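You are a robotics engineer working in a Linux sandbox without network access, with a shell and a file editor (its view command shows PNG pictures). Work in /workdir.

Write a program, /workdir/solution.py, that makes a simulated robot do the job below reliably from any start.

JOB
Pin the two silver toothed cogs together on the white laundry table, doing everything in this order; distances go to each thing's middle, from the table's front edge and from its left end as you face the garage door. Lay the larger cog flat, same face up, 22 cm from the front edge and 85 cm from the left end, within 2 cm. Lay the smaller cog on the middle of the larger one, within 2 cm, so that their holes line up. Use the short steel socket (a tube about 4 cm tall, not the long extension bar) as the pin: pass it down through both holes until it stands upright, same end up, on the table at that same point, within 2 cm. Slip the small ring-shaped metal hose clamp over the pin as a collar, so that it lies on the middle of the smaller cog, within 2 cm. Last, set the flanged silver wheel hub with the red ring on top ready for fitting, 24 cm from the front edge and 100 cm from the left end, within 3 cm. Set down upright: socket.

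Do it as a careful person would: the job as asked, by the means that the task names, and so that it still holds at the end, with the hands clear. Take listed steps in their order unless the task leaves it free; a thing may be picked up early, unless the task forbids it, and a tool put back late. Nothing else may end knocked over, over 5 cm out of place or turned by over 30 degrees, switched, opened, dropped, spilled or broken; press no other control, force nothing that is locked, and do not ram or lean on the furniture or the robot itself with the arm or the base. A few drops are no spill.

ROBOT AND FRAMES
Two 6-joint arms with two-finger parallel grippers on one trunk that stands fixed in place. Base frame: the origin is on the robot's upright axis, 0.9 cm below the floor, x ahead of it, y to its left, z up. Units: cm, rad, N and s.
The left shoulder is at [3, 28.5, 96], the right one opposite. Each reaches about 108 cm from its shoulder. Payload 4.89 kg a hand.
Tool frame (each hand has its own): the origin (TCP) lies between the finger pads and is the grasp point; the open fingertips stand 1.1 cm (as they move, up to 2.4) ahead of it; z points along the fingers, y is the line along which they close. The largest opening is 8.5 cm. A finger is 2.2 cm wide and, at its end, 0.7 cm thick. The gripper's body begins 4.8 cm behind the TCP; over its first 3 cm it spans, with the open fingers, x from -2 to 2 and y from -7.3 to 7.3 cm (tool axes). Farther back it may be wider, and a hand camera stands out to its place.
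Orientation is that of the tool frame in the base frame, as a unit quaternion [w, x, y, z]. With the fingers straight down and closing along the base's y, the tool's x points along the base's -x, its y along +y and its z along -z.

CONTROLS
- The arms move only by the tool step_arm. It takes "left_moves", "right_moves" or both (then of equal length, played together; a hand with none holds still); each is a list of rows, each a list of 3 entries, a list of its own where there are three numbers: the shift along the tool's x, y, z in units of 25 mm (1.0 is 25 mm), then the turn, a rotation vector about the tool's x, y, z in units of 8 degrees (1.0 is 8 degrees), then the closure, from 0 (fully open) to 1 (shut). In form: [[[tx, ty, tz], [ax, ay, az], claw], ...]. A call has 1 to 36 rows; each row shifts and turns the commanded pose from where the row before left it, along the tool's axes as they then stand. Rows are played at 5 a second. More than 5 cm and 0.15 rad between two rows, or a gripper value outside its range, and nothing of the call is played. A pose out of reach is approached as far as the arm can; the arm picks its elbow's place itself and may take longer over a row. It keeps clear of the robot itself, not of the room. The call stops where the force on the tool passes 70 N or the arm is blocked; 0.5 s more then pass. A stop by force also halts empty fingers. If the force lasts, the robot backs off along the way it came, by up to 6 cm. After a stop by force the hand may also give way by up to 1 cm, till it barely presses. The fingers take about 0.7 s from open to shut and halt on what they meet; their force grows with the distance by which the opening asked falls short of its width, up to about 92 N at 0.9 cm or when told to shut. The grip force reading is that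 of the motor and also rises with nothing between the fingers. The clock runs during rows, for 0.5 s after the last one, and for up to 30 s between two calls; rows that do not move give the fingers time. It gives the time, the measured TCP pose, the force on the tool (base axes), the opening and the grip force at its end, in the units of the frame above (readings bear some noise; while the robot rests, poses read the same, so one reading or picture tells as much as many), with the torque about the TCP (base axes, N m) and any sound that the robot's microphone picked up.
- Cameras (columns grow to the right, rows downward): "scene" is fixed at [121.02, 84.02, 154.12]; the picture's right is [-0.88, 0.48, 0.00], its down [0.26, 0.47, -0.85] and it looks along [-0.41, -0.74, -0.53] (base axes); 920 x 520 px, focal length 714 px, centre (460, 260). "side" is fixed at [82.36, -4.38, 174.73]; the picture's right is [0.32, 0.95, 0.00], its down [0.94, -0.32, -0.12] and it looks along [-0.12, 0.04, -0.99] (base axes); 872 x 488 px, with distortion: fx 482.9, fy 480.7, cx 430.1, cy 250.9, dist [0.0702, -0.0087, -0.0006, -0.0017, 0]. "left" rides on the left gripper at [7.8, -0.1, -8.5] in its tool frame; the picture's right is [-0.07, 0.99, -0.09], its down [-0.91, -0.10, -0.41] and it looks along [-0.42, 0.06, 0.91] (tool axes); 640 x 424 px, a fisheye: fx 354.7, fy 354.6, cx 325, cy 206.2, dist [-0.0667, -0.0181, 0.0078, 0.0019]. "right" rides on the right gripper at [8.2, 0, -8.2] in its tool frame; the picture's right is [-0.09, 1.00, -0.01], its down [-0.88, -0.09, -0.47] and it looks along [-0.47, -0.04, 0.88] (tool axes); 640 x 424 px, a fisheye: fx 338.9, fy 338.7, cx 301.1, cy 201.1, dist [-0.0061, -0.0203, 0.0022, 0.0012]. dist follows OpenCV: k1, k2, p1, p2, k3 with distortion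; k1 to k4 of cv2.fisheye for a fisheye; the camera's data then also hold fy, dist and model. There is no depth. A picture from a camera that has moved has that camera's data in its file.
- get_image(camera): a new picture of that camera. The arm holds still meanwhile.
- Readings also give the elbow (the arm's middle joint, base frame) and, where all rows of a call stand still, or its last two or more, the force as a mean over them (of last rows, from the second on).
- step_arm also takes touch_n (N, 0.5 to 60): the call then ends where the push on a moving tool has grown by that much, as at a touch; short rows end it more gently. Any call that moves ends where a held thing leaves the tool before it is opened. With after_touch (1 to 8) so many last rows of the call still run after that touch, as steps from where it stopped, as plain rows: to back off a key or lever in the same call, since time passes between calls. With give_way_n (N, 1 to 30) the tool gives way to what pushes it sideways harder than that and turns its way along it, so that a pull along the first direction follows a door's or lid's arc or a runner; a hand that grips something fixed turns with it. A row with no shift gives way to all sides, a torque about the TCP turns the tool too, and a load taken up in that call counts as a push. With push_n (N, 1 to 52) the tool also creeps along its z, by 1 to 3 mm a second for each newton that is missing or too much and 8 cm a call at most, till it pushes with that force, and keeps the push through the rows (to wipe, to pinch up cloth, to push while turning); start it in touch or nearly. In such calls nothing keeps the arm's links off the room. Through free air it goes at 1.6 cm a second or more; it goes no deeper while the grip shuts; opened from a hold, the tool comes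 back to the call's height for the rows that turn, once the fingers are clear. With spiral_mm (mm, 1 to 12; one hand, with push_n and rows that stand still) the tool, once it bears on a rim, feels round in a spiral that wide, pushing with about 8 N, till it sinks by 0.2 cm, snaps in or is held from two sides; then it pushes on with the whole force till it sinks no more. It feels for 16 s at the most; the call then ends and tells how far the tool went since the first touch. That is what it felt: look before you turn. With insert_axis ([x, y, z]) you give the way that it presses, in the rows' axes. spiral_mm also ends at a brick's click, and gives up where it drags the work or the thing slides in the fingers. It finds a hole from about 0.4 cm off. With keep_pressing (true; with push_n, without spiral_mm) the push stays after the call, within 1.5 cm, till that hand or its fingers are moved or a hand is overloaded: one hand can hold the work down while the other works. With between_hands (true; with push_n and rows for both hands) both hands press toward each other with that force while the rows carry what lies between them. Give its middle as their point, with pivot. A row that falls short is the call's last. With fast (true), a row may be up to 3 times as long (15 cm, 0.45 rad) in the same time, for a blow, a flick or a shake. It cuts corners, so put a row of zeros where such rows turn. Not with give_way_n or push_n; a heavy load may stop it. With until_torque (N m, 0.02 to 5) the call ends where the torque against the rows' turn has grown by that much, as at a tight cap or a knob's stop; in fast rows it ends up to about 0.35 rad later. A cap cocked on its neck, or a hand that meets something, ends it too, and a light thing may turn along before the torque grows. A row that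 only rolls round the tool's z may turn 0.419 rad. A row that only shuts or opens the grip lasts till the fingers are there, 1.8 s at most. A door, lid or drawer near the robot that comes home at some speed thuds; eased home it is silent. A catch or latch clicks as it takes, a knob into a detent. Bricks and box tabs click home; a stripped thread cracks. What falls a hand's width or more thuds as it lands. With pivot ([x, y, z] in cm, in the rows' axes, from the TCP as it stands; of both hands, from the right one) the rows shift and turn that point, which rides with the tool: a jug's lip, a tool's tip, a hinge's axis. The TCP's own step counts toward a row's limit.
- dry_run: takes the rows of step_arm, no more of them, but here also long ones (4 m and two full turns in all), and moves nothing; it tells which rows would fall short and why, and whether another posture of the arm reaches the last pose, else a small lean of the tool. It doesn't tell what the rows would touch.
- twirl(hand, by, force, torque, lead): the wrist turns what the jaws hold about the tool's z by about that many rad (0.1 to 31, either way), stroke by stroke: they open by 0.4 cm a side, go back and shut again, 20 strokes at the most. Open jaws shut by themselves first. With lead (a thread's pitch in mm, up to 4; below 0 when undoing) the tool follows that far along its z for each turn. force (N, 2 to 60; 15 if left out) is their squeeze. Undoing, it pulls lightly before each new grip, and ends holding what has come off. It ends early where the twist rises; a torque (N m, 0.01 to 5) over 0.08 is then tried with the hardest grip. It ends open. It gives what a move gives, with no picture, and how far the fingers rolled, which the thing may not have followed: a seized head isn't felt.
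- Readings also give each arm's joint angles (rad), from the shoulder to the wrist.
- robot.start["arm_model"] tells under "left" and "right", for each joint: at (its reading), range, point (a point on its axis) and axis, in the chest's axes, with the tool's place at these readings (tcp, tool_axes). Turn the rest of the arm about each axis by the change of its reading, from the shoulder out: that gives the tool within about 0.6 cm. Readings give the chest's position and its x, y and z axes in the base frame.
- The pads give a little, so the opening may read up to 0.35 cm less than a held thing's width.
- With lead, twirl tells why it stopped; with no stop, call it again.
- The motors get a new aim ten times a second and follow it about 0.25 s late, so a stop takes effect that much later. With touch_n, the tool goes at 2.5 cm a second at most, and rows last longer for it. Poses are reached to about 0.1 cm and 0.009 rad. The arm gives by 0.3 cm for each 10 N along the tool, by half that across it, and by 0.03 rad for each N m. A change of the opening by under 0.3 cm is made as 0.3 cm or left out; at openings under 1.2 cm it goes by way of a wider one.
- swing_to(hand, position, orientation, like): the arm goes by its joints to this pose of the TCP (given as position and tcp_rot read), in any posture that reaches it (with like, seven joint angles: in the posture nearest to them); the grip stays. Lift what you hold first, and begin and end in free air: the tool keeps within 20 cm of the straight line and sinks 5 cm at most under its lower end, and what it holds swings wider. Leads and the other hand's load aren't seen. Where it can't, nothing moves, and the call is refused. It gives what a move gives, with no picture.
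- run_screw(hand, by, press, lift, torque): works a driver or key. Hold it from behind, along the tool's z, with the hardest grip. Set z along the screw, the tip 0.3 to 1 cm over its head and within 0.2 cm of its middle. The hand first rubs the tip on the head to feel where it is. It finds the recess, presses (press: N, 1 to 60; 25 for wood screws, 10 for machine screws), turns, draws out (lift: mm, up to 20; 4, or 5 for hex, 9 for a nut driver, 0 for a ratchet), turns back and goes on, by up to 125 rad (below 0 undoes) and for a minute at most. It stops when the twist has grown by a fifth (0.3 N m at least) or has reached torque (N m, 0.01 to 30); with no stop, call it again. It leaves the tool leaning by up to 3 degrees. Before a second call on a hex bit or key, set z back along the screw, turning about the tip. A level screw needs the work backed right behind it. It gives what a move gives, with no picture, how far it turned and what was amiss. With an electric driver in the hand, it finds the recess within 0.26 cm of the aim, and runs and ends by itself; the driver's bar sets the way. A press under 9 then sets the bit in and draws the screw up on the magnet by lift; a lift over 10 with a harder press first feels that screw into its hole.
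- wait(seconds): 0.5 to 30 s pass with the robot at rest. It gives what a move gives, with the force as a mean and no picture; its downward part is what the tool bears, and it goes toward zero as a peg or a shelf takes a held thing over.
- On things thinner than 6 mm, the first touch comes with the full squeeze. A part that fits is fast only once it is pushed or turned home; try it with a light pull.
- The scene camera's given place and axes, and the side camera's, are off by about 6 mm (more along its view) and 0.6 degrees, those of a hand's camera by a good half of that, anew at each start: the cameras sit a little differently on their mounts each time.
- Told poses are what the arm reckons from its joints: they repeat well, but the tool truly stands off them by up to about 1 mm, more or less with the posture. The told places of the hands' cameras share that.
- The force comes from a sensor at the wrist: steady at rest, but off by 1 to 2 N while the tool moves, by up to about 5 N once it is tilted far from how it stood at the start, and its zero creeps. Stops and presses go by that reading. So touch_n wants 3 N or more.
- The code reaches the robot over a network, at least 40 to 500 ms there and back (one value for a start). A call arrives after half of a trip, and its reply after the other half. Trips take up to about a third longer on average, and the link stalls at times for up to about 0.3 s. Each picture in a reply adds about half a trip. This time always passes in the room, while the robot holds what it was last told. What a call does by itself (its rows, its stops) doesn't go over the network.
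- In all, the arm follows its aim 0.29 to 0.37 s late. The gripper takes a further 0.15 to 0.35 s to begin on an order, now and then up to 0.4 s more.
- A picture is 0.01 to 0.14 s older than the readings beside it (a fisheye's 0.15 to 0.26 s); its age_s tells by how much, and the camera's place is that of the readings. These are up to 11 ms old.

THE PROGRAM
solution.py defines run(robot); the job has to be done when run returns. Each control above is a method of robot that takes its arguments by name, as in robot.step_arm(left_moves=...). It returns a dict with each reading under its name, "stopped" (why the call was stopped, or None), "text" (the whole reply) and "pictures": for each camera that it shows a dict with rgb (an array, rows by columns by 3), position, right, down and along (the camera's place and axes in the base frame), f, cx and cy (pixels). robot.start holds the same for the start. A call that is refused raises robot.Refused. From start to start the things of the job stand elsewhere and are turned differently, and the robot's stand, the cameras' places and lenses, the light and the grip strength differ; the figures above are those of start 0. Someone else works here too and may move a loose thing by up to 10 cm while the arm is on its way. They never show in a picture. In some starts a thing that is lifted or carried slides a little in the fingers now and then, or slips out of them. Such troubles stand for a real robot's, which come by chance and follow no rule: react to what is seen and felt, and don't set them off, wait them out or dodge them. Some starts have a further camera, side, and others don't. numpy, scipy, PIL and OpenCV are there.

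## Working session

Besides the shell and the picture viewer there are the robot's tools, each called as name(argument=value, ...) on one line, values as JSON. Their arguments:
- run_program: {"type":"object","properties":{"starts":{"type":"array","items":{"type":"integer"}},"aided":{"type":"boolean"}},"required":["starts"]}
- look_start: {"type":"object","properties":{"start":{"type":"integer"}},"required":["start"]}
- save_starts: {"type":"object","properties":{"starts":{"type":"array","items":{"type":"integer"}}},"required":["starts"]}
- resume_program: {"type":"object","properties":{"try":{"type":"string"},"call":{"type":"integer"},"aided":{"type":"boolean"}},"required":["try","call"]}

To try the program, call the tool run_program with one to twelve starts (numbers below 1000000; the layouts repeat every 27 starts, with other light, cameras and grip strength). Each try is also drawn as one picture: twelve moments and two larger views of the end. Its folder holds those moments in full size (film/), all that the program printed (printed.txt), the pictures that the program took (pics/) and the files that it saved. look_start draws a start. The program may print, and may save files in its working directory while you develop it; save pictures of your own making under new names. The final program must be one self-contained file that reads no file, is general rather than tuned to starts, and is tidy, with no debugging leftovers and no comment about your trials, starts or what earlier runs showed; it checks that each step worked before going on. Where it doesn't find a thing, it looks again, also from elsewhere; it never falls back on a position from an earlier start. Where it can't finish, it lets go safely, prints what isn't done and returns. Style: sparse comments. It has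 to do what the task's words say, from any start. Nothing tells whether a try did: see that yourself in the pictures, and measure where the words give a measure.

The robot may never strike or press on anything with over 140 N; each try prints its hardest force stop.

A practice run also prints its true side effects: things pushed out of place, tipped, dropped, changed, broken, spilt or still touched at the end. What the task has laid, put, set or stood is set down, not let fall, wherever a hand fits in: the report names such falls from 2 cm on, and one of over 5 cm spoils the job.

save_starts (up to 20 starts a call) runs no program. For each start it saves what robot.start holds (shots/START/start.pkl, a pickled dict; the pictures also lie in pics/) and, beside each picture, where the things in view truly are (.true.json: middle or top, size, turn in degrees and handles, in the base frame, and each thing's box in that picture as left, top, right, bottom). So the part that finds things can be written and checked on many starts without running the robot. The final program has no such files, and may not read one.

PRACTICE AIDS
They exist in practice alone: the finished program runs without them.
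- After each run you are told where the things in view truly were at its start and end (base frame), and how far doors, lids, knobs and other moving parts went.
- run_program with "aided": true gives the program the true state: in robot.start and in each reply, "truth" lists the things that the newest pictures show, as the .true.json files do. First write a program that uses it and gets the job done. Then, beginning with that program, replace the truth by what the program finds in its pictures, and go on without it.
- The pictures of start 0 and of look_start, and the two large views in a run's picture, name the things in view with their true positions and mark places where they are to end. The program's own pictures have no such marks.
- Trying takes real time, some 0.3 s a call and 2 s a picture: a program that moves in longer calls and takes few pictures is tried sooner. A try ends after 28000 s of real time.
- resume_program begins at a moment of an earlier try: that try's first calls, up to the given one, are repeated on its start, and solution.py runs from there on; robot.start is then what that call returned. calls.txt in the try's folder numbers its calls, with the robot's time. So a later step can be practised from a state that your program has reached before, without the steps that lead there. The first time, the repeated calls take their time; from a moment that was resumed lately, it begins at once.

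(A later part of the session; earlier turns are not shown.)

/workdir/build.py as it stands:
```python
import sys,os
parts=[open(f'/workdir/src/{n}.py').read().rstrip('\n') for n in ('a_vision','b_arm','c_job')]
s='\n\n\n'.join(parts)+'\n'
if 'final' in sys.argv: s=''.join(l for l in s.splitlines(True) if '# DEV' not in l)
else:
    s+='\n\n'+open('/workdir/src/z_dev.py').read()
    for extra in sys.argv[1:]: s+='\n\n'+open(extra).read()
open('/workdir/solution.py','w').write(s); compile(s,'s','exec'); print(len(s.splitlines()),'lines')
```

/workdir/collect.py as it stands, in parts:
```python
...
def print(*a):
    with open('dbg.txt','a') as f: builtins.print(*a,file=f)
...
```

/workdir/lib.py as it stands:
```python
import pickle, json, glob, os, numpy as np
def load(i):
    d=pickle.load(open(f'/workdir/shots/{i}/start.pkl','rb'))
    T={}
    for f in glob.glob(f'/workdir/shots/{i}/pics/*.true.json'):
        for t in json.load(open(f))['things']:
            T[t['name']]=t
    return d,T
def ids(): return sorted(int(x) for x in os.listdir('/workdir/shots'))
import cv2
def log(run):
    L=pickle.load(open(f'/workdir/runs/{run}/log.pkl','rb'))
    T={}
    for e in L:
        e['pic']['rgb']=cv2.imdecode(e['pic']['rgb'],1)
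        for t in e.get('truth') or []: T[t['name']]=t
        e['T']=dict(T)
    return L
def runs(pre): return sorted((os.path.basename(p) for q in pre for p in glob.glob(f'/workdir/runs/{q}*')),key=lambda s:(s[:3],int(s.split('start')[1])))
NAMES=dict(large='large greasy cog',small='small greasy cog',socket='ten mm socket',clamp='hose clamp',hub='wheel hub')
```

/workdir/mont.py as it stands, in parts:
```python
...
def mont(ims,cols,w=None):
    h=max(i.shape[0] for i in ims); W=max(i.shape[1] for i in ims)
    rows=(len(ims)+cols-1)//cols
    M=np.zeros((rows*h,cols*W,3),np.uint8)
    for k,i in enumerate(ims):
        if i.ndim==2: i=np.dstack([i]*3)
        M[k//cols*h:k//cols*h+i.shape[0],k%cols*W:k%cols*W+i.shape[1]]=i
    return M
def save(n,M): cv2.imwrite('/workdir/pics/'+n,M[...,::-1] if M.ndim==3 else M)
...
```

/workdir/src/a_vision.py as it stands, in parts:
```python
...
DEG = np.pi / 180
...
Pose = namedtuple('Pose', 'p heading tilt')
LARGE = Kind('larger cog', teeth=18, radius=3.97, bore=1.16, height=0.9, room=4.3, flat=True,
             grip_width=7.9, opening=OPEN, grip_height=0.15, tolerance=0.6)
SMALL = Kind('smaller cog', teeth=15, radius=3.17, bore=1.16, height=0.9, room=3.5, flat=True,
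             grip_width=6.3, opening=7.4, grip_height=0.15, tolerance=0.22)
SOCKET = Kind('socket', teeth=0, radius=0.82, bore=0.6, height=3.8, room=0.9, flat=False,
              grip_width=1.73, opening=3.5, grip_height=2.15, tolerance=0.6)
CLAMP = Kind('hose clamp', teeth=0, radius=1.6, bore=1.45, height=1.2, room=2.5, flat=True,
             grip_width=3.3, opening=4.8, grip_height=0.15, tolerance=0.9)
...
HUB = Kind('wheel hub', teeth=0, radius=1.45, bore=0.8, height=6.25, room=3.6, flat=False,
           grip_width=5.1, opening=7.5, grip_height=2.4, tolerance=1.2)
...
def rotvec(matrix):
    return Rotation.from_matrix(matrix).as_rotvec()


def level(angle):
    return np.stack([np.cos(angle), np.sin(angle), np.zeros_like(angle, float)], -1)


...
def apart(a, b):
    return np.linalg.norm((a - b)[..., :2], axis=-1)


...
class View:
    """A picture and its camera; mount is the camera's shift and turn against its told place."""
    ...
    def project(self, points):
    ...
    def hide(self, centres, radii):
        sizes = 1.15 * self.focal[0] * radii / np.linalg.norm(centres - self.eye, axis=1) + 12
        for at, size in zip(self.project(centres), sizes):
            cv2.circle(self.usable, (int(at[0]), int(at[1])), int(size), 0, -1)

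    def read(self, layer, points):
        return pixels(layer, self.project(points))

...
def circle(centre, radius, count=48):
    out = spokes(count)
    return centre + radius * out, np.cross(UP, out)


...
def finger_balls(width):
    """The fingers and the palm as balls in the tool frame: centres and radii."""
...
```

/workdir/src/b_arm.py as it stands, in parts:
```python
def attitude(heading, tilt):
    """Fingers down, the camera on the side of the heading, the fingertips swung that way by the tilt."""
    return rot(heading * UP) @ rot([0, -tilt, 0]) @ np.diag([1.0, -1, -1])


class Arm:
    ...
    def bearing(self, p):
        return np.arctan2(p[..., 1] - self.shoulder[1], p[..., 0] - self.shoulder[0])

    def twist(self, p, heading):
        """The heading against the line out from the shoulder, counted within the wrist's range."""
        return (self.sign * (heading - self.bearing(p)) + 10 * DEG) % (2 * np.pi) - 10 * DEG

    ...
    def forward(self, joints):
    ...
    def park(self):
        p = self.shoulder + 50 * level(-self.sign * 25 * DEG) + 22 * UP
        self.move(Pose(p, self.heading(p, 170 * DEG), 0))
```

```bash
cd /workdir && cat runs/007_start13/dbg.txt; cat runs/007_start6/dbg.txt
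```

```text
0/3 first 1.0 [ 79.33 -25.17  73.  ] [82.83 -2.17 73.  ] [95.33 -7.67 73.  ]
5/5 second 1.45 [ 78.83 -25.83  75.  ] [82.83 -3.33 75.  ] [95.33 -8.83 75.  ]
7/6 cal [ 79.3  -25.94  75.  ] 1.0 0.32 0.54
9/7 cal [ 79.37 -26.11  75.02] 1.01 0.43 0.22
11/8 cal [ 79.33 -26.03  75.45] 0.99 0.41 0.52
13/9 cal [ 79.39 -26.02  75.4 ] 0.99 0.27 0.37
15/10 cal [ 79.41 -25.99  75.22] 1.0 0.46 0.5
17/11 cal [ 79.44 -25.93  75.18] 1.0 0.36 0.5
19/12 cal [ 79.42 -25.89  75.18] 1.0 0.46 0.48
21/13 cal [ 79.45 -25.95  75.17] 1.0 0.37 0.54
21/13 calibrated [-0.16 -0.01  0.12] [ 0.13  0.33 -0.03] 0.36 [ 3.97 -0.15] ERR [-0.1   0.05 -0.03] tilt 0
21/13 front 83.03 3.4 62.22
23/14 left end 21.11 65.88
27/16 edge offsets [-1.15  0.1 ]
30/17 edge offsets [1.29]
30/17 goal [ 83.95 -14.68  75.17] [ 86.84 -29.53  75.17] GOALERR [-0.07 -1.89 -0.03]
32/18   review larger cog 0.33 ERR [-0.09  0.05 -0.03] tilt 0
36/20   likely smaller cog [0.3  0.24 0.1  0.02 0.   0.   0.09 0.06 0.01 0.  ]
38/21   seen smaller cog 0.6 1.0 0.39 0.56 ERR [-0.01  0.11 -0.03] tilt 0
40/22   seen smaller cog 0.6 1.0 0.47 0.5 ERR [-0.    0.08 -0.03] tilt 0
44/24   likely socket [1.03 0.   0.14 0.08 0.07 0.   0.38 0.05 0.11 0.11]
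46/25   seen socket 0.6 0.98 0.48 210.8 ERR [-0.07  0.07 -0.03] tilt 0
48/26   seen socket 0.6 0.99 0.39 148.88 ERR [-0.06  0.05 -0.03] tilt 0
52/28   likely hose clamp [0.42 0.26 0.06 0.06 0.42 0.11 0.06 0.05 0.   0.05]
54/29   seen hose clamp 0.6 0.99 0.44 43.72 ERR [-0.07  0.1  -0.03] tilt 0
56/30   seen hose clamp 0.6 1.0 0.37 34.49 ERR [-0.13  0.04 -0.03] tilt 0
60/32   likely wheel hub [1.39 0.   0.   0.06 0.02 0.   0.   0.   0.05 0.03]
62/33   seen wheel hub 0.6 0.97 0.85 70.75 ERR [-0.05  0.11 -0.03] tilt 0
64/34   seen wheel hub 0.6 1.0 0.0 72.07 ERR [ 2.75  5.11 -0.03] tilt 0
64/34   seen wheel hub 3.5 1.0 0.0 14.56 ERR [ 1.3   2.41 -0.03] tilt 0
68/36   likely wheel hub [1.17 0.04 0.09 0.04 0.   0.   0.   0.03 0.   0.04]
70/37   seen wheel hub 0.6 0.97 0.85 52.13 ERR [-0.09  0.03 -0.03] tilt 0
72/38   seen wheel hub 0.6 0.97 0.87 41.08 ERR [-0.07  0.02 -0.03] tilt 0
72/38 STEP larger cog ['wheel hub']
74/39   seen wheel hub 0.6 0.97 0.87 42.09 ERR [-0.07  0.02 -0.03] tilt 0
74/39 plan wheel hub 15.0 15.0 15.0 5.1 0.05
78/40   hover 0.82 [-0.05 -0.04  0.  ] ERR [-0.07  0.02 -0.03] tilt 0
80/40   width 5.16 ERR [0.01 0.01 0.  ] tilt 0
80/40 route 19 19.78 [1.7 1.7 1.7 1.7 1.7 1.7 1.7 1.7 1.7 1.7 1.7 1.7 1.7 1.7 1.7 1.7 1.7 1.7 1.7]
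82/41   in hand 0.83 0.98 [-0.07 -0.02  0.  ] ERR [-0.    0.05  0.01] tilt 0
83/41   lowered [0. 0. 0.] 0.0 ERR [-0.03  0.   -0.03] tilt 0
88/42   review larger cog 0.37 ERR [-0.11  0.04 -0.03] tilt 0
88/42   review smaller cog 0.31 ERR [-0.05  0.06 -0.03] tilt 0
88/42   review socket 0.56 ERR [-0.16  0.06 -0.03] tilt 0
88/42   review hose clamp 0.31 ERR [-0.1  -0.02 -0.03] tilt 0
88/42   review wheel hub 0.74 ERR [-0.12  0.01 -0.03] tilt 0
88/42 STEP larger cog []
90/43   seen larger cog 0.6 1.0 0.42 0.51 ERR [-0.1   0.04 -0.03] tilt 0
90/43 plan larger cog 0.0 15.0 15.0 7.9 0.12
93/44   hover 0.37 [ 0.01 -0.    0.  ] ERR [-0.1   0.04 -0.03] tilt 0
94/44   felt -0.01
96/44   width 7.8 ERR [ 0.02  0.06 -0.01] tilt 0
96/44 route 12 12.17 [1.7 1.7 1.7 1.7 1.7 1.7 1.7 1.7 1.7 1.7 1.7 1.7]
98/45   in hand 0.39 1.0 [0.02 0.03 0.  ] ERR [-0.05  0.04  0.06] tilt 0
99/45   lowered [0. 0. 0.] 0.06 ERR [-0.    0.03  0.03] tilt 0
103/46   seen larger cog 0.6 1.0 0.44 0.51 ERR [-0.1   0.04 -0.03] tilt 0
103/46   off 0.06
105/47   review larger cog 0.34 ERR [-0.08  0.11 -0.03] tilt 0
105/47   review smaller cog 0.29 ERR [-0.06  0.04 -0.03] tilt 0
105/47   review socket 0.57 ERR [-0.14  0.04 -0.03] tilt 0
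105/47   review hose clamp 0.27 ERR [-0.05 -0.01 -0.03] tilt 0
105/47   review wheel hub 0.75 ERR [-0.07  0.01 -0.03] tilt 0
105/47 STEP smaller cog []
107/48   seen smaller cog 0.6 1.0 0.45 0.5 ERR [-0.    0.08 -0.03] tilt 0
107/48 plan smaller cog 0.0 30.0 30.0 6.3 0.12
111/49   hover 0.36 [ 0.01 -0.01  0.  ] ERR [-0.    0.08 -0.03] tilt 0
112/49   felt 0.07
114/49   width 6.36 ERR [ 0.   -0.01  0.08] tilt 0
114/49 route 11 11.87 [1.7 1.7 1.7 1.7 1.7 1.7 1.7 1.7 1.7 1.7 1.7]
116/50   in hand 0.49 1.01 [ 0.   -0.01  0.  ] ERR [-0.06  0.01  0.06] tilt 0
117/50   lowered [0. 0. 0.] 0.01 ERR [ 0.01  0.02 -0.02] tilt 0
122/51   seen smaller cog 0.6 0.99 0.37 0.51 ERR [-0.08  0.02 -0.03] tilt 0
122/51   seen larger cog 0.6 1.0 0.4 0.53 ERR [-0.13  0.03 -0.03] tilt 0
122/51   off 0.05
124/52   review larger cog 0.3 ERR [-0.15  0.07 -0.03] tilt 0
124/52   review smaller cog 0.17 ERR [-0.08  0.03 -0.03] tilt 0
124/52   review socket 0.56 ERR [-0.16  0.05 -0.03] tilt 0
124/52   review hose clamp 0.28 ERR [-0.11  0.03 -0.03] tilt 0
124/52   review wheel hub 0.72 ERR [-0.11  0.05 -0.03] tilt 0
124/52 STEP socket []
126/53   seen socket 0.6 0.99 0.53 176.3 ERR [-0.06  0.05 -0.03] tilt 0
126/53 plan socket 15.0 15.0 15.0 1.73 0.05
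130/54   hover 0.42 [-0.03  0.    0.  ] ERR [-0.06  0.05 -0.03] tilt 0
132/54   width 1.76 ERR [-0.02 -0.01 -0.05] tilt 0
132/54 route 17 18.52 [1.7 1.7 1.7 1.7 1.7 1.7 1.7 1.7 1.7 1.7 1.7 2.4 2.4 2.4 2.4 2.4 2.4]
134/55   in hand 0.24 1.0 [-0.01 -0.02  0.  ] ERR [-0.01  0.07 -0.  ] tilt 1
135/55   lowered [0. 0. 0.] -0.01 ERR [-0.01  0.07 -0.04] tilt 0
140/56   seen socket 0.6 1.01 0.51 38.78 ERR [-0.03  0.08 -0.03] tilt 0
140/56   off 0.05
142/57   review larger cog 0.29 ERR [-0.14  0.02 -0.03] tilt 0
142/57   review smaller cog 0.15 ERR [-0.1  -0.09 -0.03] tilt 0
142/57   review socket 0.27 ERR [-0.13  0.13 -0.03] tilt 0
142/57   review hose clamp 0.27 ERR [-0.1   0.05 -0.03] tilt 0
142/57   review wheel hub 0.73 ERR [-0.12  0.01 -0.03] tilt 0
142/57 STEP hose clamp []
144/58   seen hose clamp 0.6 1.0 0.38 35.25 ERR [-0.12  0.03 -0.03] tilt 0
144/58 plan hose clamp 0.0 59.75 60.0 4.14 0.89
148/59   hover 0.38 [ 0.03 -0.02  0.  ] ERR [-0.12  0.03 -0.03] tilt 0
149/59   felt 0.06
151/59   width 4.12 ERR [-0.01  0.06  0.01] tilt 0
151/59 route 14 14.47 [1.7 1.7 1.7 1.7 1.7 1.7 1.7 2.4 2.4 4.4 4.4 4.4 4.4 4.4]
153/60   in hand 0.28 1.02 [-0.09 -0.01  0.  ] ERR [-0.05  0.08 -0.02] tilt 0
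154/60   lowered [0. 0. 0.] 0.02 ERR [ 0.01  0.06 -0.01] tilt 0
159/61   seen hose clamp 0.6 1.01 0.47 10.78 ERR [-0.09  0.08 -0.03] tilt 0
159/61   off 0.05
161/62   review socket 0.25 ERR [-0.17  0.09 -0.03] tilt 0
161/62   review hose clamp 0.3 ERR [-0.13 -0.09 -0.03] tilt 0
161/62   review wheel hub 0.75 ERR [-0.1   0.   -0.03] tilt 0
161/62 STEP wheel hub []
163/63   seen wheel hub 0.6 0.97 0.87 60.88 ERR [-0.02  0.04 -0.03] tilt 0
163/63 plan wheel hub 15.0 30.0 30.0 5.1 0.1
167/64   hover 0.81 [-0.02 -0.06  0.  ] ERR [-0.02  0.04 -0.03] tilt 0
169/64   width 5.08 ERR [ 0.08  0.01 -0.08] tilt 0
169/64 route 20 21.03 [1.7 1.7 1.7 1.7 1.7 1.7 1.7 1.7 1.7 1.7 1.7 1.7 1.7 1.7 1.7 1.7 1.7 1.7 1.7 1.7]
171/65   in hand 0.83 0.98 [-0.02  0.01  0.  ] ERR [-0.08 -0.01  0.03] tilt 0
172/65   lowered [0. 0. 0.] 0.01 ERR [-0.04  0.05 -0.02] tilt 0
177/66   seen wheel hub 0.6 0.97 0.88 55.2 ERR [-0.06  0.08 -0.03] tilt 0
177/66   off 0.02
179/67   review socket 0.23 ERR [-0.11  0.1  -0.03] tilt 0
179/67   review hose clamp 0.25 ERR [ 0.02  0.23 -0.03] tilt 0
179/67   review wheel hub 0.74 ERR [-0.04  0.03 -0.03] tilt 0
179/67 END 413.6
0/3 first 1.07 [75.17 52.83 75.  ] [57.67 61.33 75.  ] [91.17 66.83 75.  ]
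5/5 second 1.43 [74.5  52.67 75.5 ] [57.5  61.17 75.5 ] [63.   98.67 75.5 ]
7/6 cal [73.89 52.98 75.5 ] 1.03 0.27 0.56
9/7 cal [73.97 52.71 76.37] 1.01 0.35 0.43
11/8 cal [73.87 52.9  77.02] 0.98 0.34 0.51
13/9 cal [73.99 52.91 76.96] 0.99 0.21 0.23
15/10 cal [74.05 52.96 76.66] 1.0 0.28 0.51
17/11 cal [74.42 52.86 76.67] 1.0 0.32 0.52
19/12 cal [74.37 52.47 76.6 ] 1.0 0.37 0.5
21/13 cal [74.42 52.36 76.59] 1.0 0.5 0.57
21/13 calibrated [ 0.14 -0.14  0.25] [0.23 0.25 0.14] 0.58 [ 3.95 -0.14] ERR [-0.01 -0.01 -0.  ] tilt 0
21/13 front 74.21 49.38 59.79
23/14 left end 25.23 68.49
27/16 edge offsets [0.98 1.03]
28/16 SHORT [-13.88  15.8    0.5 ]
29/16 SHORT [-13.88  15.86   0.54]
30/17 edge offsets [0.57]
30/17 goal [64.65 51.56 76.6 ] [77.34 43.32 76.6 ] GOALERR [-0.02 -0.   -0.  ]
32/18   review larger cog 0.22 ERR [-0.07  0.03 -0.  ] tilt 0
36/20   likely smaller cog [0.61 0.15 0.14 0.   0.1  0.01 0.   0.02 0.09 0.  ]
38/21   seen smaller cog 0.6 0.99 0.28 0.56 ERR [-0.09  0.02 -0.  ] tilt 0
40/22   seen smaller cog 0.6 1.0 0.35 0.51 ERR [-0.08  0.02 -0.  ] tilt 0
44/24   likely socket [0.87 0.22 0.02 0.   0.19 0.39 0.1  0.11 0.17 0.1 ]
46/25   seen socket 0.6 0.96 0.44 230.46 ERR [-0.05 -0.05 -0.  ] tilt 0
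48/26   seen socket 0.6 1.01 0.39 205.06 ERR [-0.05 -0.02 -0.  ] tilt 0
52/28   likely hose clamp [0.01 0.12 0.24 0.42 0.09 0.38 0.02 0.12 0.   0.23]
54/29   seen hose clamp 0.6 0.95 0.12 17.17 ERR [36.52  2.68  0.9 ] tilt 0
54/29   seen hose clamp 3.5 0.95 0.12 17.17 ERR [36.52  2.68  0.9 ] tilt 0
56/29 END 125.6
```

```bash
cd /workdir && cat > dev.py <<'E'
import sys, os
os.chdir('/workdir')
src='\n\n'.join(open(f'/workdir/src/{n}.py').read() for n in ('a_vision','b_arm','c_job'))
VERB=[False]
def note(*a,**k):
    if VERB[0]: print(*a)
exec(src)
from lib import *; from mont import *
np.set_printoptions(precision=2,suppress=True,linewidth=220)
K=dict(large=LARGE,small=SMALL,socket=SOCKET,clamp=CLAMP,hub=HUB)
def foot(e,n):
    t=e['T'][NAMES[n]]; P=np.array([*t['centre'][:2],t['foot_top_z'][0]])
    return P-.42*level(np.float64(t['yaw']*DEG)) if n=='clamp' else P
def table(e):
    tb=e['T']['laundry table']; a=np.float64((tb['yaw']+90)*DEG); n=level(a); l=level(a+np.pi/2); c=np.array(tb['top'])
    return c-37*n+85*l,n,l
def mv(e,m=np.zeros(6)):
    v=View(e['pic'],m)
    if 'R' in e:
        c,r=finger_balls(e['width']); v.hide(e['p']+c@e['R'].T,r)
    return v
def over(v,P,rad,pts,size=240,g=1):
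    u=v.project(P); s=rad*v.focal[0]/np.linalg.norm(P-v.eye); k=size/2/s
    im=cv2.warpAffine(v.picture['rgb'],np.array([[k,0,size/2-k*u[0]],[0,k,size/2-k*u[1]]]),(size,size),flags=cv2.INTER_CUBIC)
    im=(255*(im/255)**g).astype(np.uint8)
    for q in (v.project(pts.reshape(-1,3))-u)*k+size/2:
        x,y=np.round(q).astype(int)
        if 0<=x<size and 0<=y<size: im[y:y+2,x:x+2]=(0,255,0)
    return im
def mount_of(run):
    import re
    l=[x for x in open(f'runs/{run}/dbg.txt') if 'calibrated' in x][-1]
    a=[np.array(x.split(),float) for x in re.findall(r'\[([^\]]*)\]',l)[:2]]
    return np.r_[a[0],a[1]*DEG]
E
python3 - <<'E'
from dev import *
ims=[];st=[]
for r in ('007_start13','007_start6'):
    L=log(r); c,n,l=table(L[5])
    for e in L[14:17]:
        v=mv(e); im=e['pic']['rgb'].copy()
        for q in v.project(c+np.arange(4,25,2)[:,None]*n): cv2.circle(im,tuple(int(x) for x in q),1,(255,0,0),-1)
        u,w=np.meshgrid(np.linspace(-14,14,640),np.linspace(-4,4,161))
        s=cv2.remap(e['pic']['rgb'],v.project(c+14*n+u[...,None]*n-w[...,None]*l).astype(np.float32),None,cv2.INTER_CUBIC); s[80,::8]=(255,0,0); s[::20,:6]=0
        ims.append(np.vstack([lab(im,np.round([(v.eye-c)@n,(v.eye-c)@l])),s]))
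save('m.png',mont(ims,3))
E
sed -n 26,32p runs/007_start6/calls.txt
```

```text
26 73.5 s step_arm
27 73.7 s get_image
28 78.1 s step_arm
29 79.2 s step_arm
30 79.4 s get_image
31 82.6 s step_arm
32 82.9 s get_image
```

View /workdir/pics/m.png

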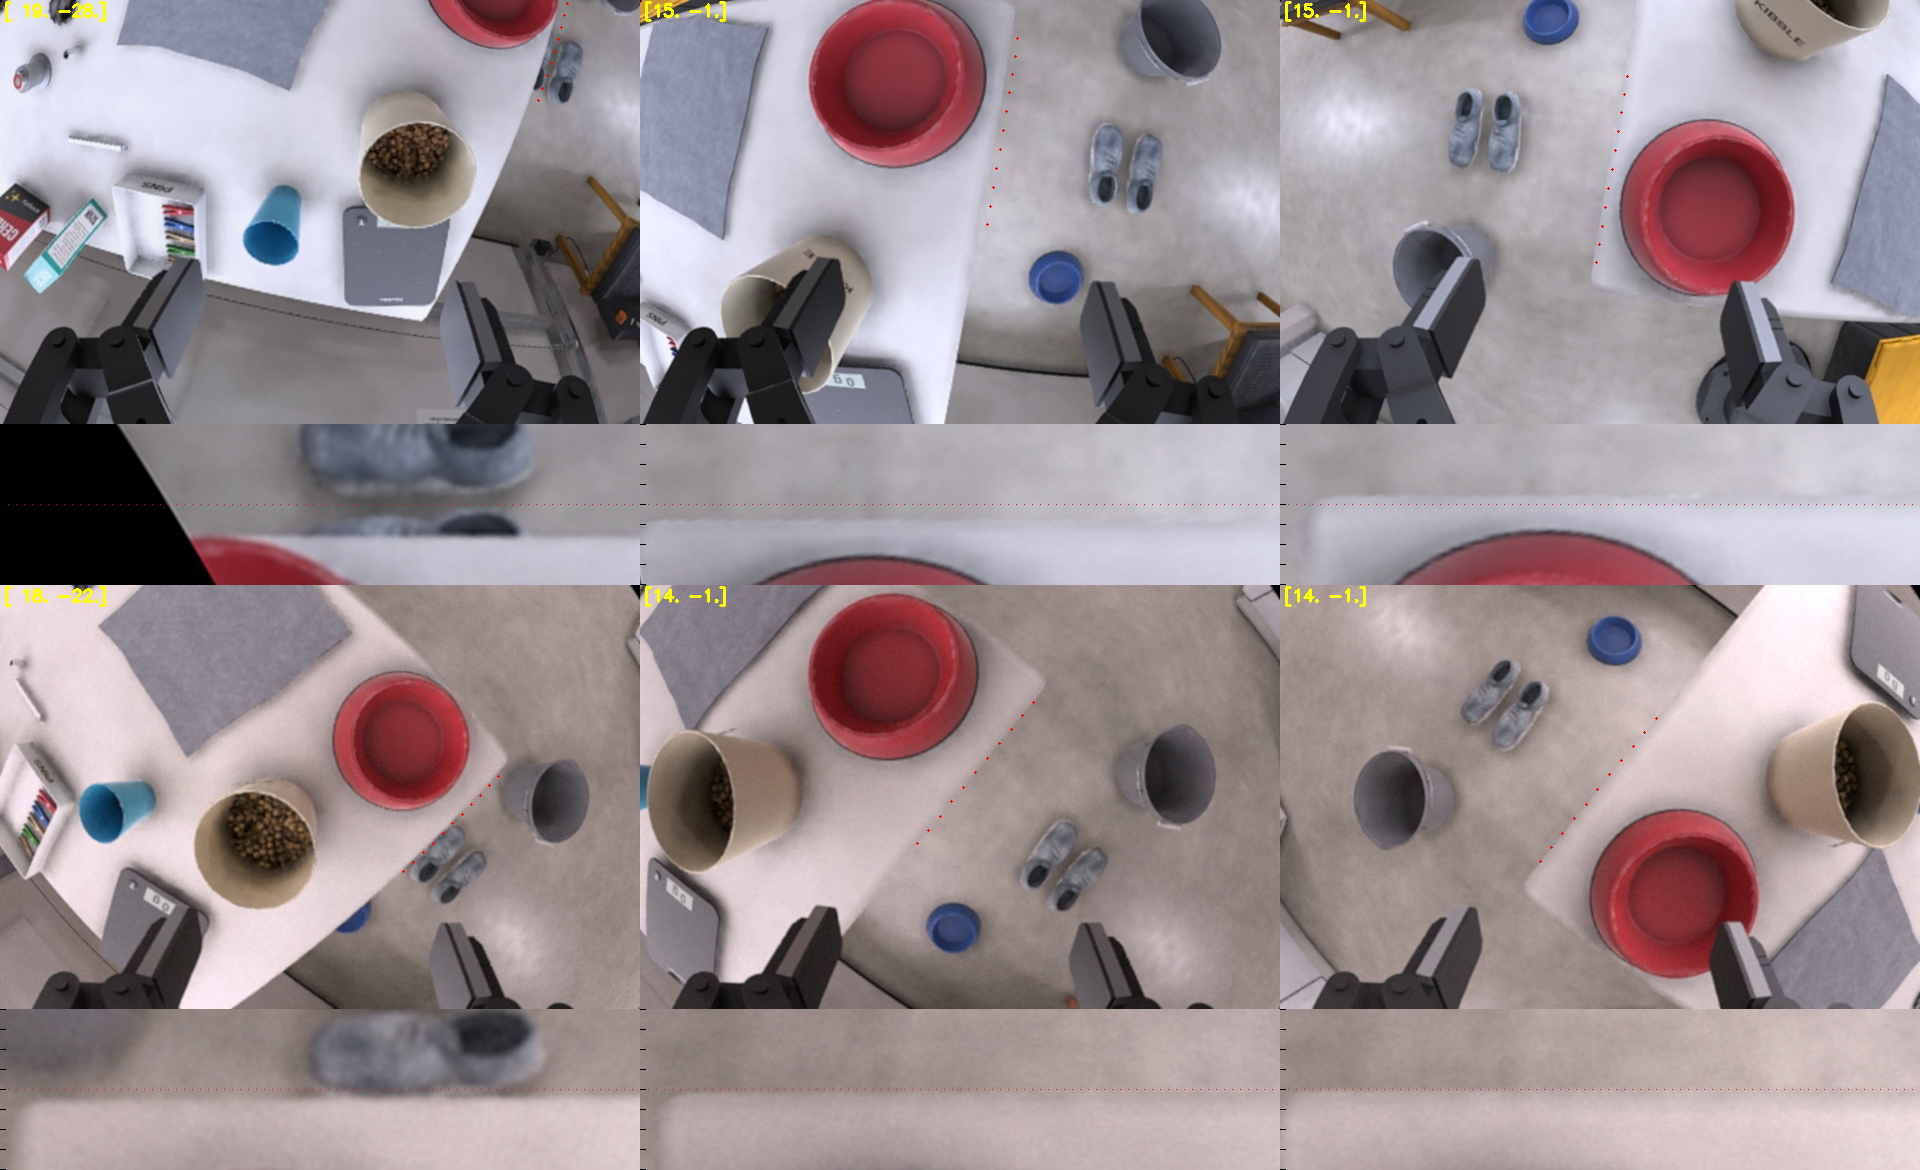

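```bash
cd /workdir && cat >> dev.py <<'E'
class Fake:
    def __init__(s,i): s.start=load(i)[0]
def ik(arm,pose):
    p,heading,tilt=pose
    joints = np.array([arm.sign * arm.bearing(p) - 0.17, 0.7, 0, 1.2, 1.9, 1.57, 2.97 - arm.twist(p, heading)])
    for _ in range(40):
        at,R,J=arm.forward(joints); miss=np.r_[p-at,30*rotvec(attitude(heading,tilt)@R.T)]
        step=J.T@np.linalg.solve(J@J.T+.5*np.eye(6),miss); joints+=step*min(1,.4/(np.abs(step).max()+1e-9)); joints[3]=max(joints[3],.1)
    return joints,round(np.linalg.norm(miss),2)
def pose_of(e):
    R=e['R']; return Pose(e['p'],np.arctan2(R[0,1],-R[1,1]),np.arctan2(R[2,0],-R[2,2]))
E
python3 - <<'E'
from dev import *
L=log('007_start6'); a=Arm(Fake(6),'left'); print(np.array(Fake(6).start['arm_model']['left']['range']).T)
for k in range(14,len(L)):
    P=pose_of(L[k]); print(k,P.p,round(apart(P.p,a.shoulder)),round(a.bearing(P.p)/DEG),round(a.twist(P.p,P.heading)/DEG),round(P.tilt/DEG),*ik(a,P))
E
```

```text
[[-2.97 -1.66  0.    0.03 -1.15 -2.97 -3.05]
 [ 2.97  1.95  0.    2.86  4.76  2.97  3.05]]
14 [ 13.92  97.16 114.62] 56 82 172 10 [-1.66  0.22  0.    1.28  1.33  1.59 -0.09] 0.0
15 [ -3.62 106.61 104.08] 65 98 194 15 [-1.89  0.53  0.    1.12  1.4   1.67 -0.39] 0.0
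16 [ -4.25  95.45 103.57] 54 101 16 20 [-2.1  -0.03  0.    1.99  2.25  1.37  2.55] 0.0
17 [ 32.75  52.74 101.82] 29 22 16 23 [-1.25 -0.94  0.    2.48  1.71  1.21  2.02] 0.0
18 [ 62.25  54.06 111.31] 58 12 16 24 [-0.55 -0.03  0.    1.82  2.14  1.33  2.57] 0.0
19 [ 56.43  47.63 111.32] 51 6 16 24 [-0.51 -0.21  0.    1.97  2.1   1.31  2.51] 0.0
20 [ 70.71  63.39 111.31] 68 18 16 24 [-0.6   0.22  0.    1.54  2.13  1.36  2.63] 0.0
21 [53.09 60.26 99.27] 51 21 16 24 [-0.77 -0.1   0.    2.21  2.45  1.31  2.51] 0.0
22 [53.08 60.23 86.28] 51 21 16 24 [-0.77  0.18  0.    2.37  2.9   1.31  2.51] 0.0
23 [ 56.43  47.61 111.36] 51 6 16 24 [-0.51 -0.21  0.    1.97  2.1   1.31  2.51] 0.0
24 [ 70.74  63.39 111.24] 68 18 16 24 [-0.6   0.22  0.    1.55  2.13  1.35  2.63] 0.0
25 [67.15 74.97 99.2 ] 69 28 16 24 [-0.76  0.35  0.    1.71  2.42  1.36  2.63] 0.0
26 [67.08 75.05 86.28] 69 28 16 24 [-0.76  0.53  0.    1.82  2.71  1.36  2.63] 0.0
27 [ 56.39  47.52 111.25] 51 6 16 24 [-0.51 -0.21  0.    1.98  2.1   1.31  2.51] 0.0
28 [ 70.66  63.36 111.25] 68 18 16 24 [-0.59  0.22  0.    1.55  2.13  1.36  2.63] 0.0
29 [72.29 53.8  99.24] 67 10 16 24 [-0.46  0.3   0.    1.77  2.43  1.36  2.63] 0.0
```

```bash
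cd /workdir && cat > x_dry.py <<'E'
def run(robot):
    out=[]
    for side in ('left','right'):
      a=Arm(robot,side); b=Arm(robot,'right' if side=='left' else 'left')
      if side=='left': b.park()
      else: a=first_b; first_a.park()
      first_a,first_b=a,b
      for bear in (-35,0,30):
        for tw in (15,105,195):
            for tilt in (0,24):
                for z in (78,87,101):
                    path=[a.aim]
                    def at(r,t):
                        p=a.shoulder+r*level(-a.sign*bear*DEG); p[2]=z
                        return p,attitude(a.heading(p,t*DEG),tilt*DEG)
                    path+=[at(58,(tw+180)/2)]+[at(r,tw) for r in range(54,20,-1)]
                    rows=[[(A.T@(q-p)/2.5).tolist(),(rotvec(A.T@B)/(8*DEG)).tolist(),0] for (p,A),(q,B) in zip(path,path[1:])]
                    r=robot.dry_run(**{side+'_moves':rows})
                    out.append((side,bear,tw,tilt,z,r['text'],path))
    pickle.dump(out,open('dry.pkl','wb'))
E
python3 build.py x_dry.py
```

```text
992 lines
```

run_program(starts=[6], aided=true)

```text
start 6: the program ran to its end; ended at 36 s after 110 calls; force stops 0; side effects: none; picture: runs/008_start6/film.png
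truly, at the start (base frame, cm): large greasy cog middle [74.2, 52.7, 77.0], turned 69.0 degrees; laundry table top [74.5, 62.9, 76.6], turned -41.0 degrees; small greasy cog middle [57.5, 60.8, 77.0], turned -47.0 degrees; ten mm socket middle [71.4, 76.2, 78.5], turned -61.0 degrees; hose clamp middle [40.5, 50.8, 77.2], turned -19.0 degrees; wheel hub middle [90.1, 66.6, 79.2], turned 61.0 degrees; face cloth middle [31.0, 74.0, 76.9], its own corners [[51.6, 72.4, 76.9], [33.2, 93.8, 76.9], [11.4, 75.7, 76.9], [29.7, 54.3, 76.9]], 100% lying open
truly, at the end (base frame, cm): large greasy cog middle [74.2, 52.7, 77.0], turned 69.0 degrees; laundry table top [74.5, 62.9, 76.6], turned -41.0 degrees; small greasy cog middle [57.5, 60.8, 77.0], turned -47.0 degrees; ten mm socket middle [71.4, 76.2, 78.5], turned -61.0 degrees; hose clamp middle [40.5, 50.8, 77.2], turned -19.0 degrees; wheel hub middle [90.1, 66.6, 79.2], turned 61.0 degrees
```

```bash
cd /workdir && python3 - <<'E'
from dev import *
D=pickle.load(open('runs/008_start6/dry.pkl','rb'))
for d in D[:4]: print(d[:5],d[5][:500])
E
```

```text
('left', -35, 15, 0, 78) left hand would fall short: row 30, 31, 32, 33, 34, 35 (row 30: the arm would meet the robot's body; short by 1.3 cm and 0.0 rad; another posture of the arm reaches the last pose)
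('left', -35, 15, 0, 87) every row is in reach
('left', -35, 15, 0, 101) every row is in reach
('left', -35, 15, 24, 78) left hand would fall short: row 19, 20, 21, 22, 23, 24, 25, 26, 27, 28, 29, 30, 31, 32, 33, 34, 35 (row 19: the arm would meet the robot's body; short by 0.6 cm and 0.0 rad; no clear posture reaches the last pose from here; it does with the tool turned by [0.401, 0.332, 0.0] rad about the base axes)
```

```bash
cd /workdir && python3 - <<'E'
from dev import *; import re
D=pickle.load(open('runs/008_start6/dry.pkl','rb')); A={s:Arm(Fake(6),s) for s in('left','right')}
print(A['left'].shoulder,A['right'].shoulder)
for side,bear,tw,tilt,z,t,path in D:
    m=re.search(r'\(row (\d+): ([^;]*);',t)
    if m:
        k=int(m[1]); p,R=path[k]; 
        if side=='left' or tw==15: print(side[0],bear,tw,tilt,z,'r',round(apart(p,A[side].shoulder)),ik(A[side],pose_of(dict(p=p,R=R)))[0][[0,1,3,4,5]],m[2][-14:])
E
```

```text
[ 5.98 42.   96.02] [  5.98 -42.    96.02]
l -35 15 0 78 r 26 [ 0.07 -0.06  2.81  2.75  1.57] e robot's body
l -35 15 24 78 r 37 [0.01 0.31 2.79 3.38 1.26] e robot's body
l -35 15 24 87 r 33 [-0.1  -0.43  2.8   2.61  1.23] e robot's body
l -35 15 24 101 r 24 [-0.71 -1.26  2.46  1.2   1.15] e robot's body
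l -35 105 0 78 r 26 [ 0.07 -0.06  2.81  2.75  1.57] e robot's body
l -35 105 24 78 r 21 [-0.33 -0.17  2.79  2.22  1.42] e robot's body
l -35 195 0 78 r 26 [ 0.07 -0.06  2.81  2.75  1.57] e robot's body
l 0 15 0 78 r 26 [-0.54 -0.06  2.81  2.75  1.57] e robot's body
l 0 15 24 78 r 37 [-0.6   0.31  2.79  3.38  1.26] e robot's body
l 0 15 24 87 r 33 [-0.71 -0.43  2.8   2.61  1.23] e robot's body
l 0 15 24 101 r 29 [-0.88 -0.95  2.51  1.74  1.19] e robot's body
l 0 105 0 78 r 26 [-0.54 -0.06  2.81  2.75  1.57] e robot's body
l 0 105 24 78 r 21 [-0.94 -0.17  2.79  2.22  1.42] e robot's body
l 0 195 0 78 r 26 [-0.54 -0.06  2.81  2.75  1.57] e robot's body
l 30 15 0 78 r 26 [-1.07 -0.06  2.81  2.75  1.57] e robot's body
l 30 15 24 78 r 37 [-1.12  0.31  2.79  3.38  1.26] e robot's body
l 30 15 24 87 r 33 [-1.23 -0.43  2.8   2.61  1.23] e robot's body
l 30 15 24 101 r 22 [-2.42 -1.45  2.35  0.65  1.22] e robot's body
l 30 105 0 78 r 26 [-1.07 -0.06  2.81  2.75  1.57] e robot's body
l 30 105 24 78 r 21 [-1.46 -0.17  2.79  2.22  1.42] e robot's body
l 30 195 0 78 r 26 [-1.07 -0.06  2.81  2.75  1.57] e robot's body
r -35 15 0 78 r 26 [ 0.07 -0.06  2.81  2.75  1.57] e robot's body
r -35 15 24 78 r 37 [0.01 0.31 2.79 3.38 1.26] e robot's body
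r -35 15 24 87 r 33 [-0.1  -0.43  2.8   2.61  1.23] e robot's body
r -35 15 24 101 r 24 [-0.71 -1.26  2.46  1.2   1.15] e robot's body
r 0 15 0 78 r 26 [-0.54 -0.06  2.81  2.75  1.57] e robot's body
r 0 15 24 78 r 37 [-0.6   0.31  2.79  3.38  1.26] e robot's body
r 0 15 24 87 r 33 [-0.71 -0.43  2.8   2.61  1.23] e robot's body
r 0 15 24 101 r 29 [-0.88 -0.95  2.51  1.74  1.19] e robot's body
r 30 15 0 78 r 26 [-1.07 -0.06  2.81  2.75  1.57] e robot's body
r 30 15 24 78 r 37 [-1.12  0.31  2.79  3.38  1.26] e robot's body
r 30 15 24 87 r 33 [-1.24 -0.43  2.8   2.61  1.23] e robot's body
r 30 15 24 101 r 22 [-2.42 -1.45  2.35  0.65  1.22] e robot's body
```

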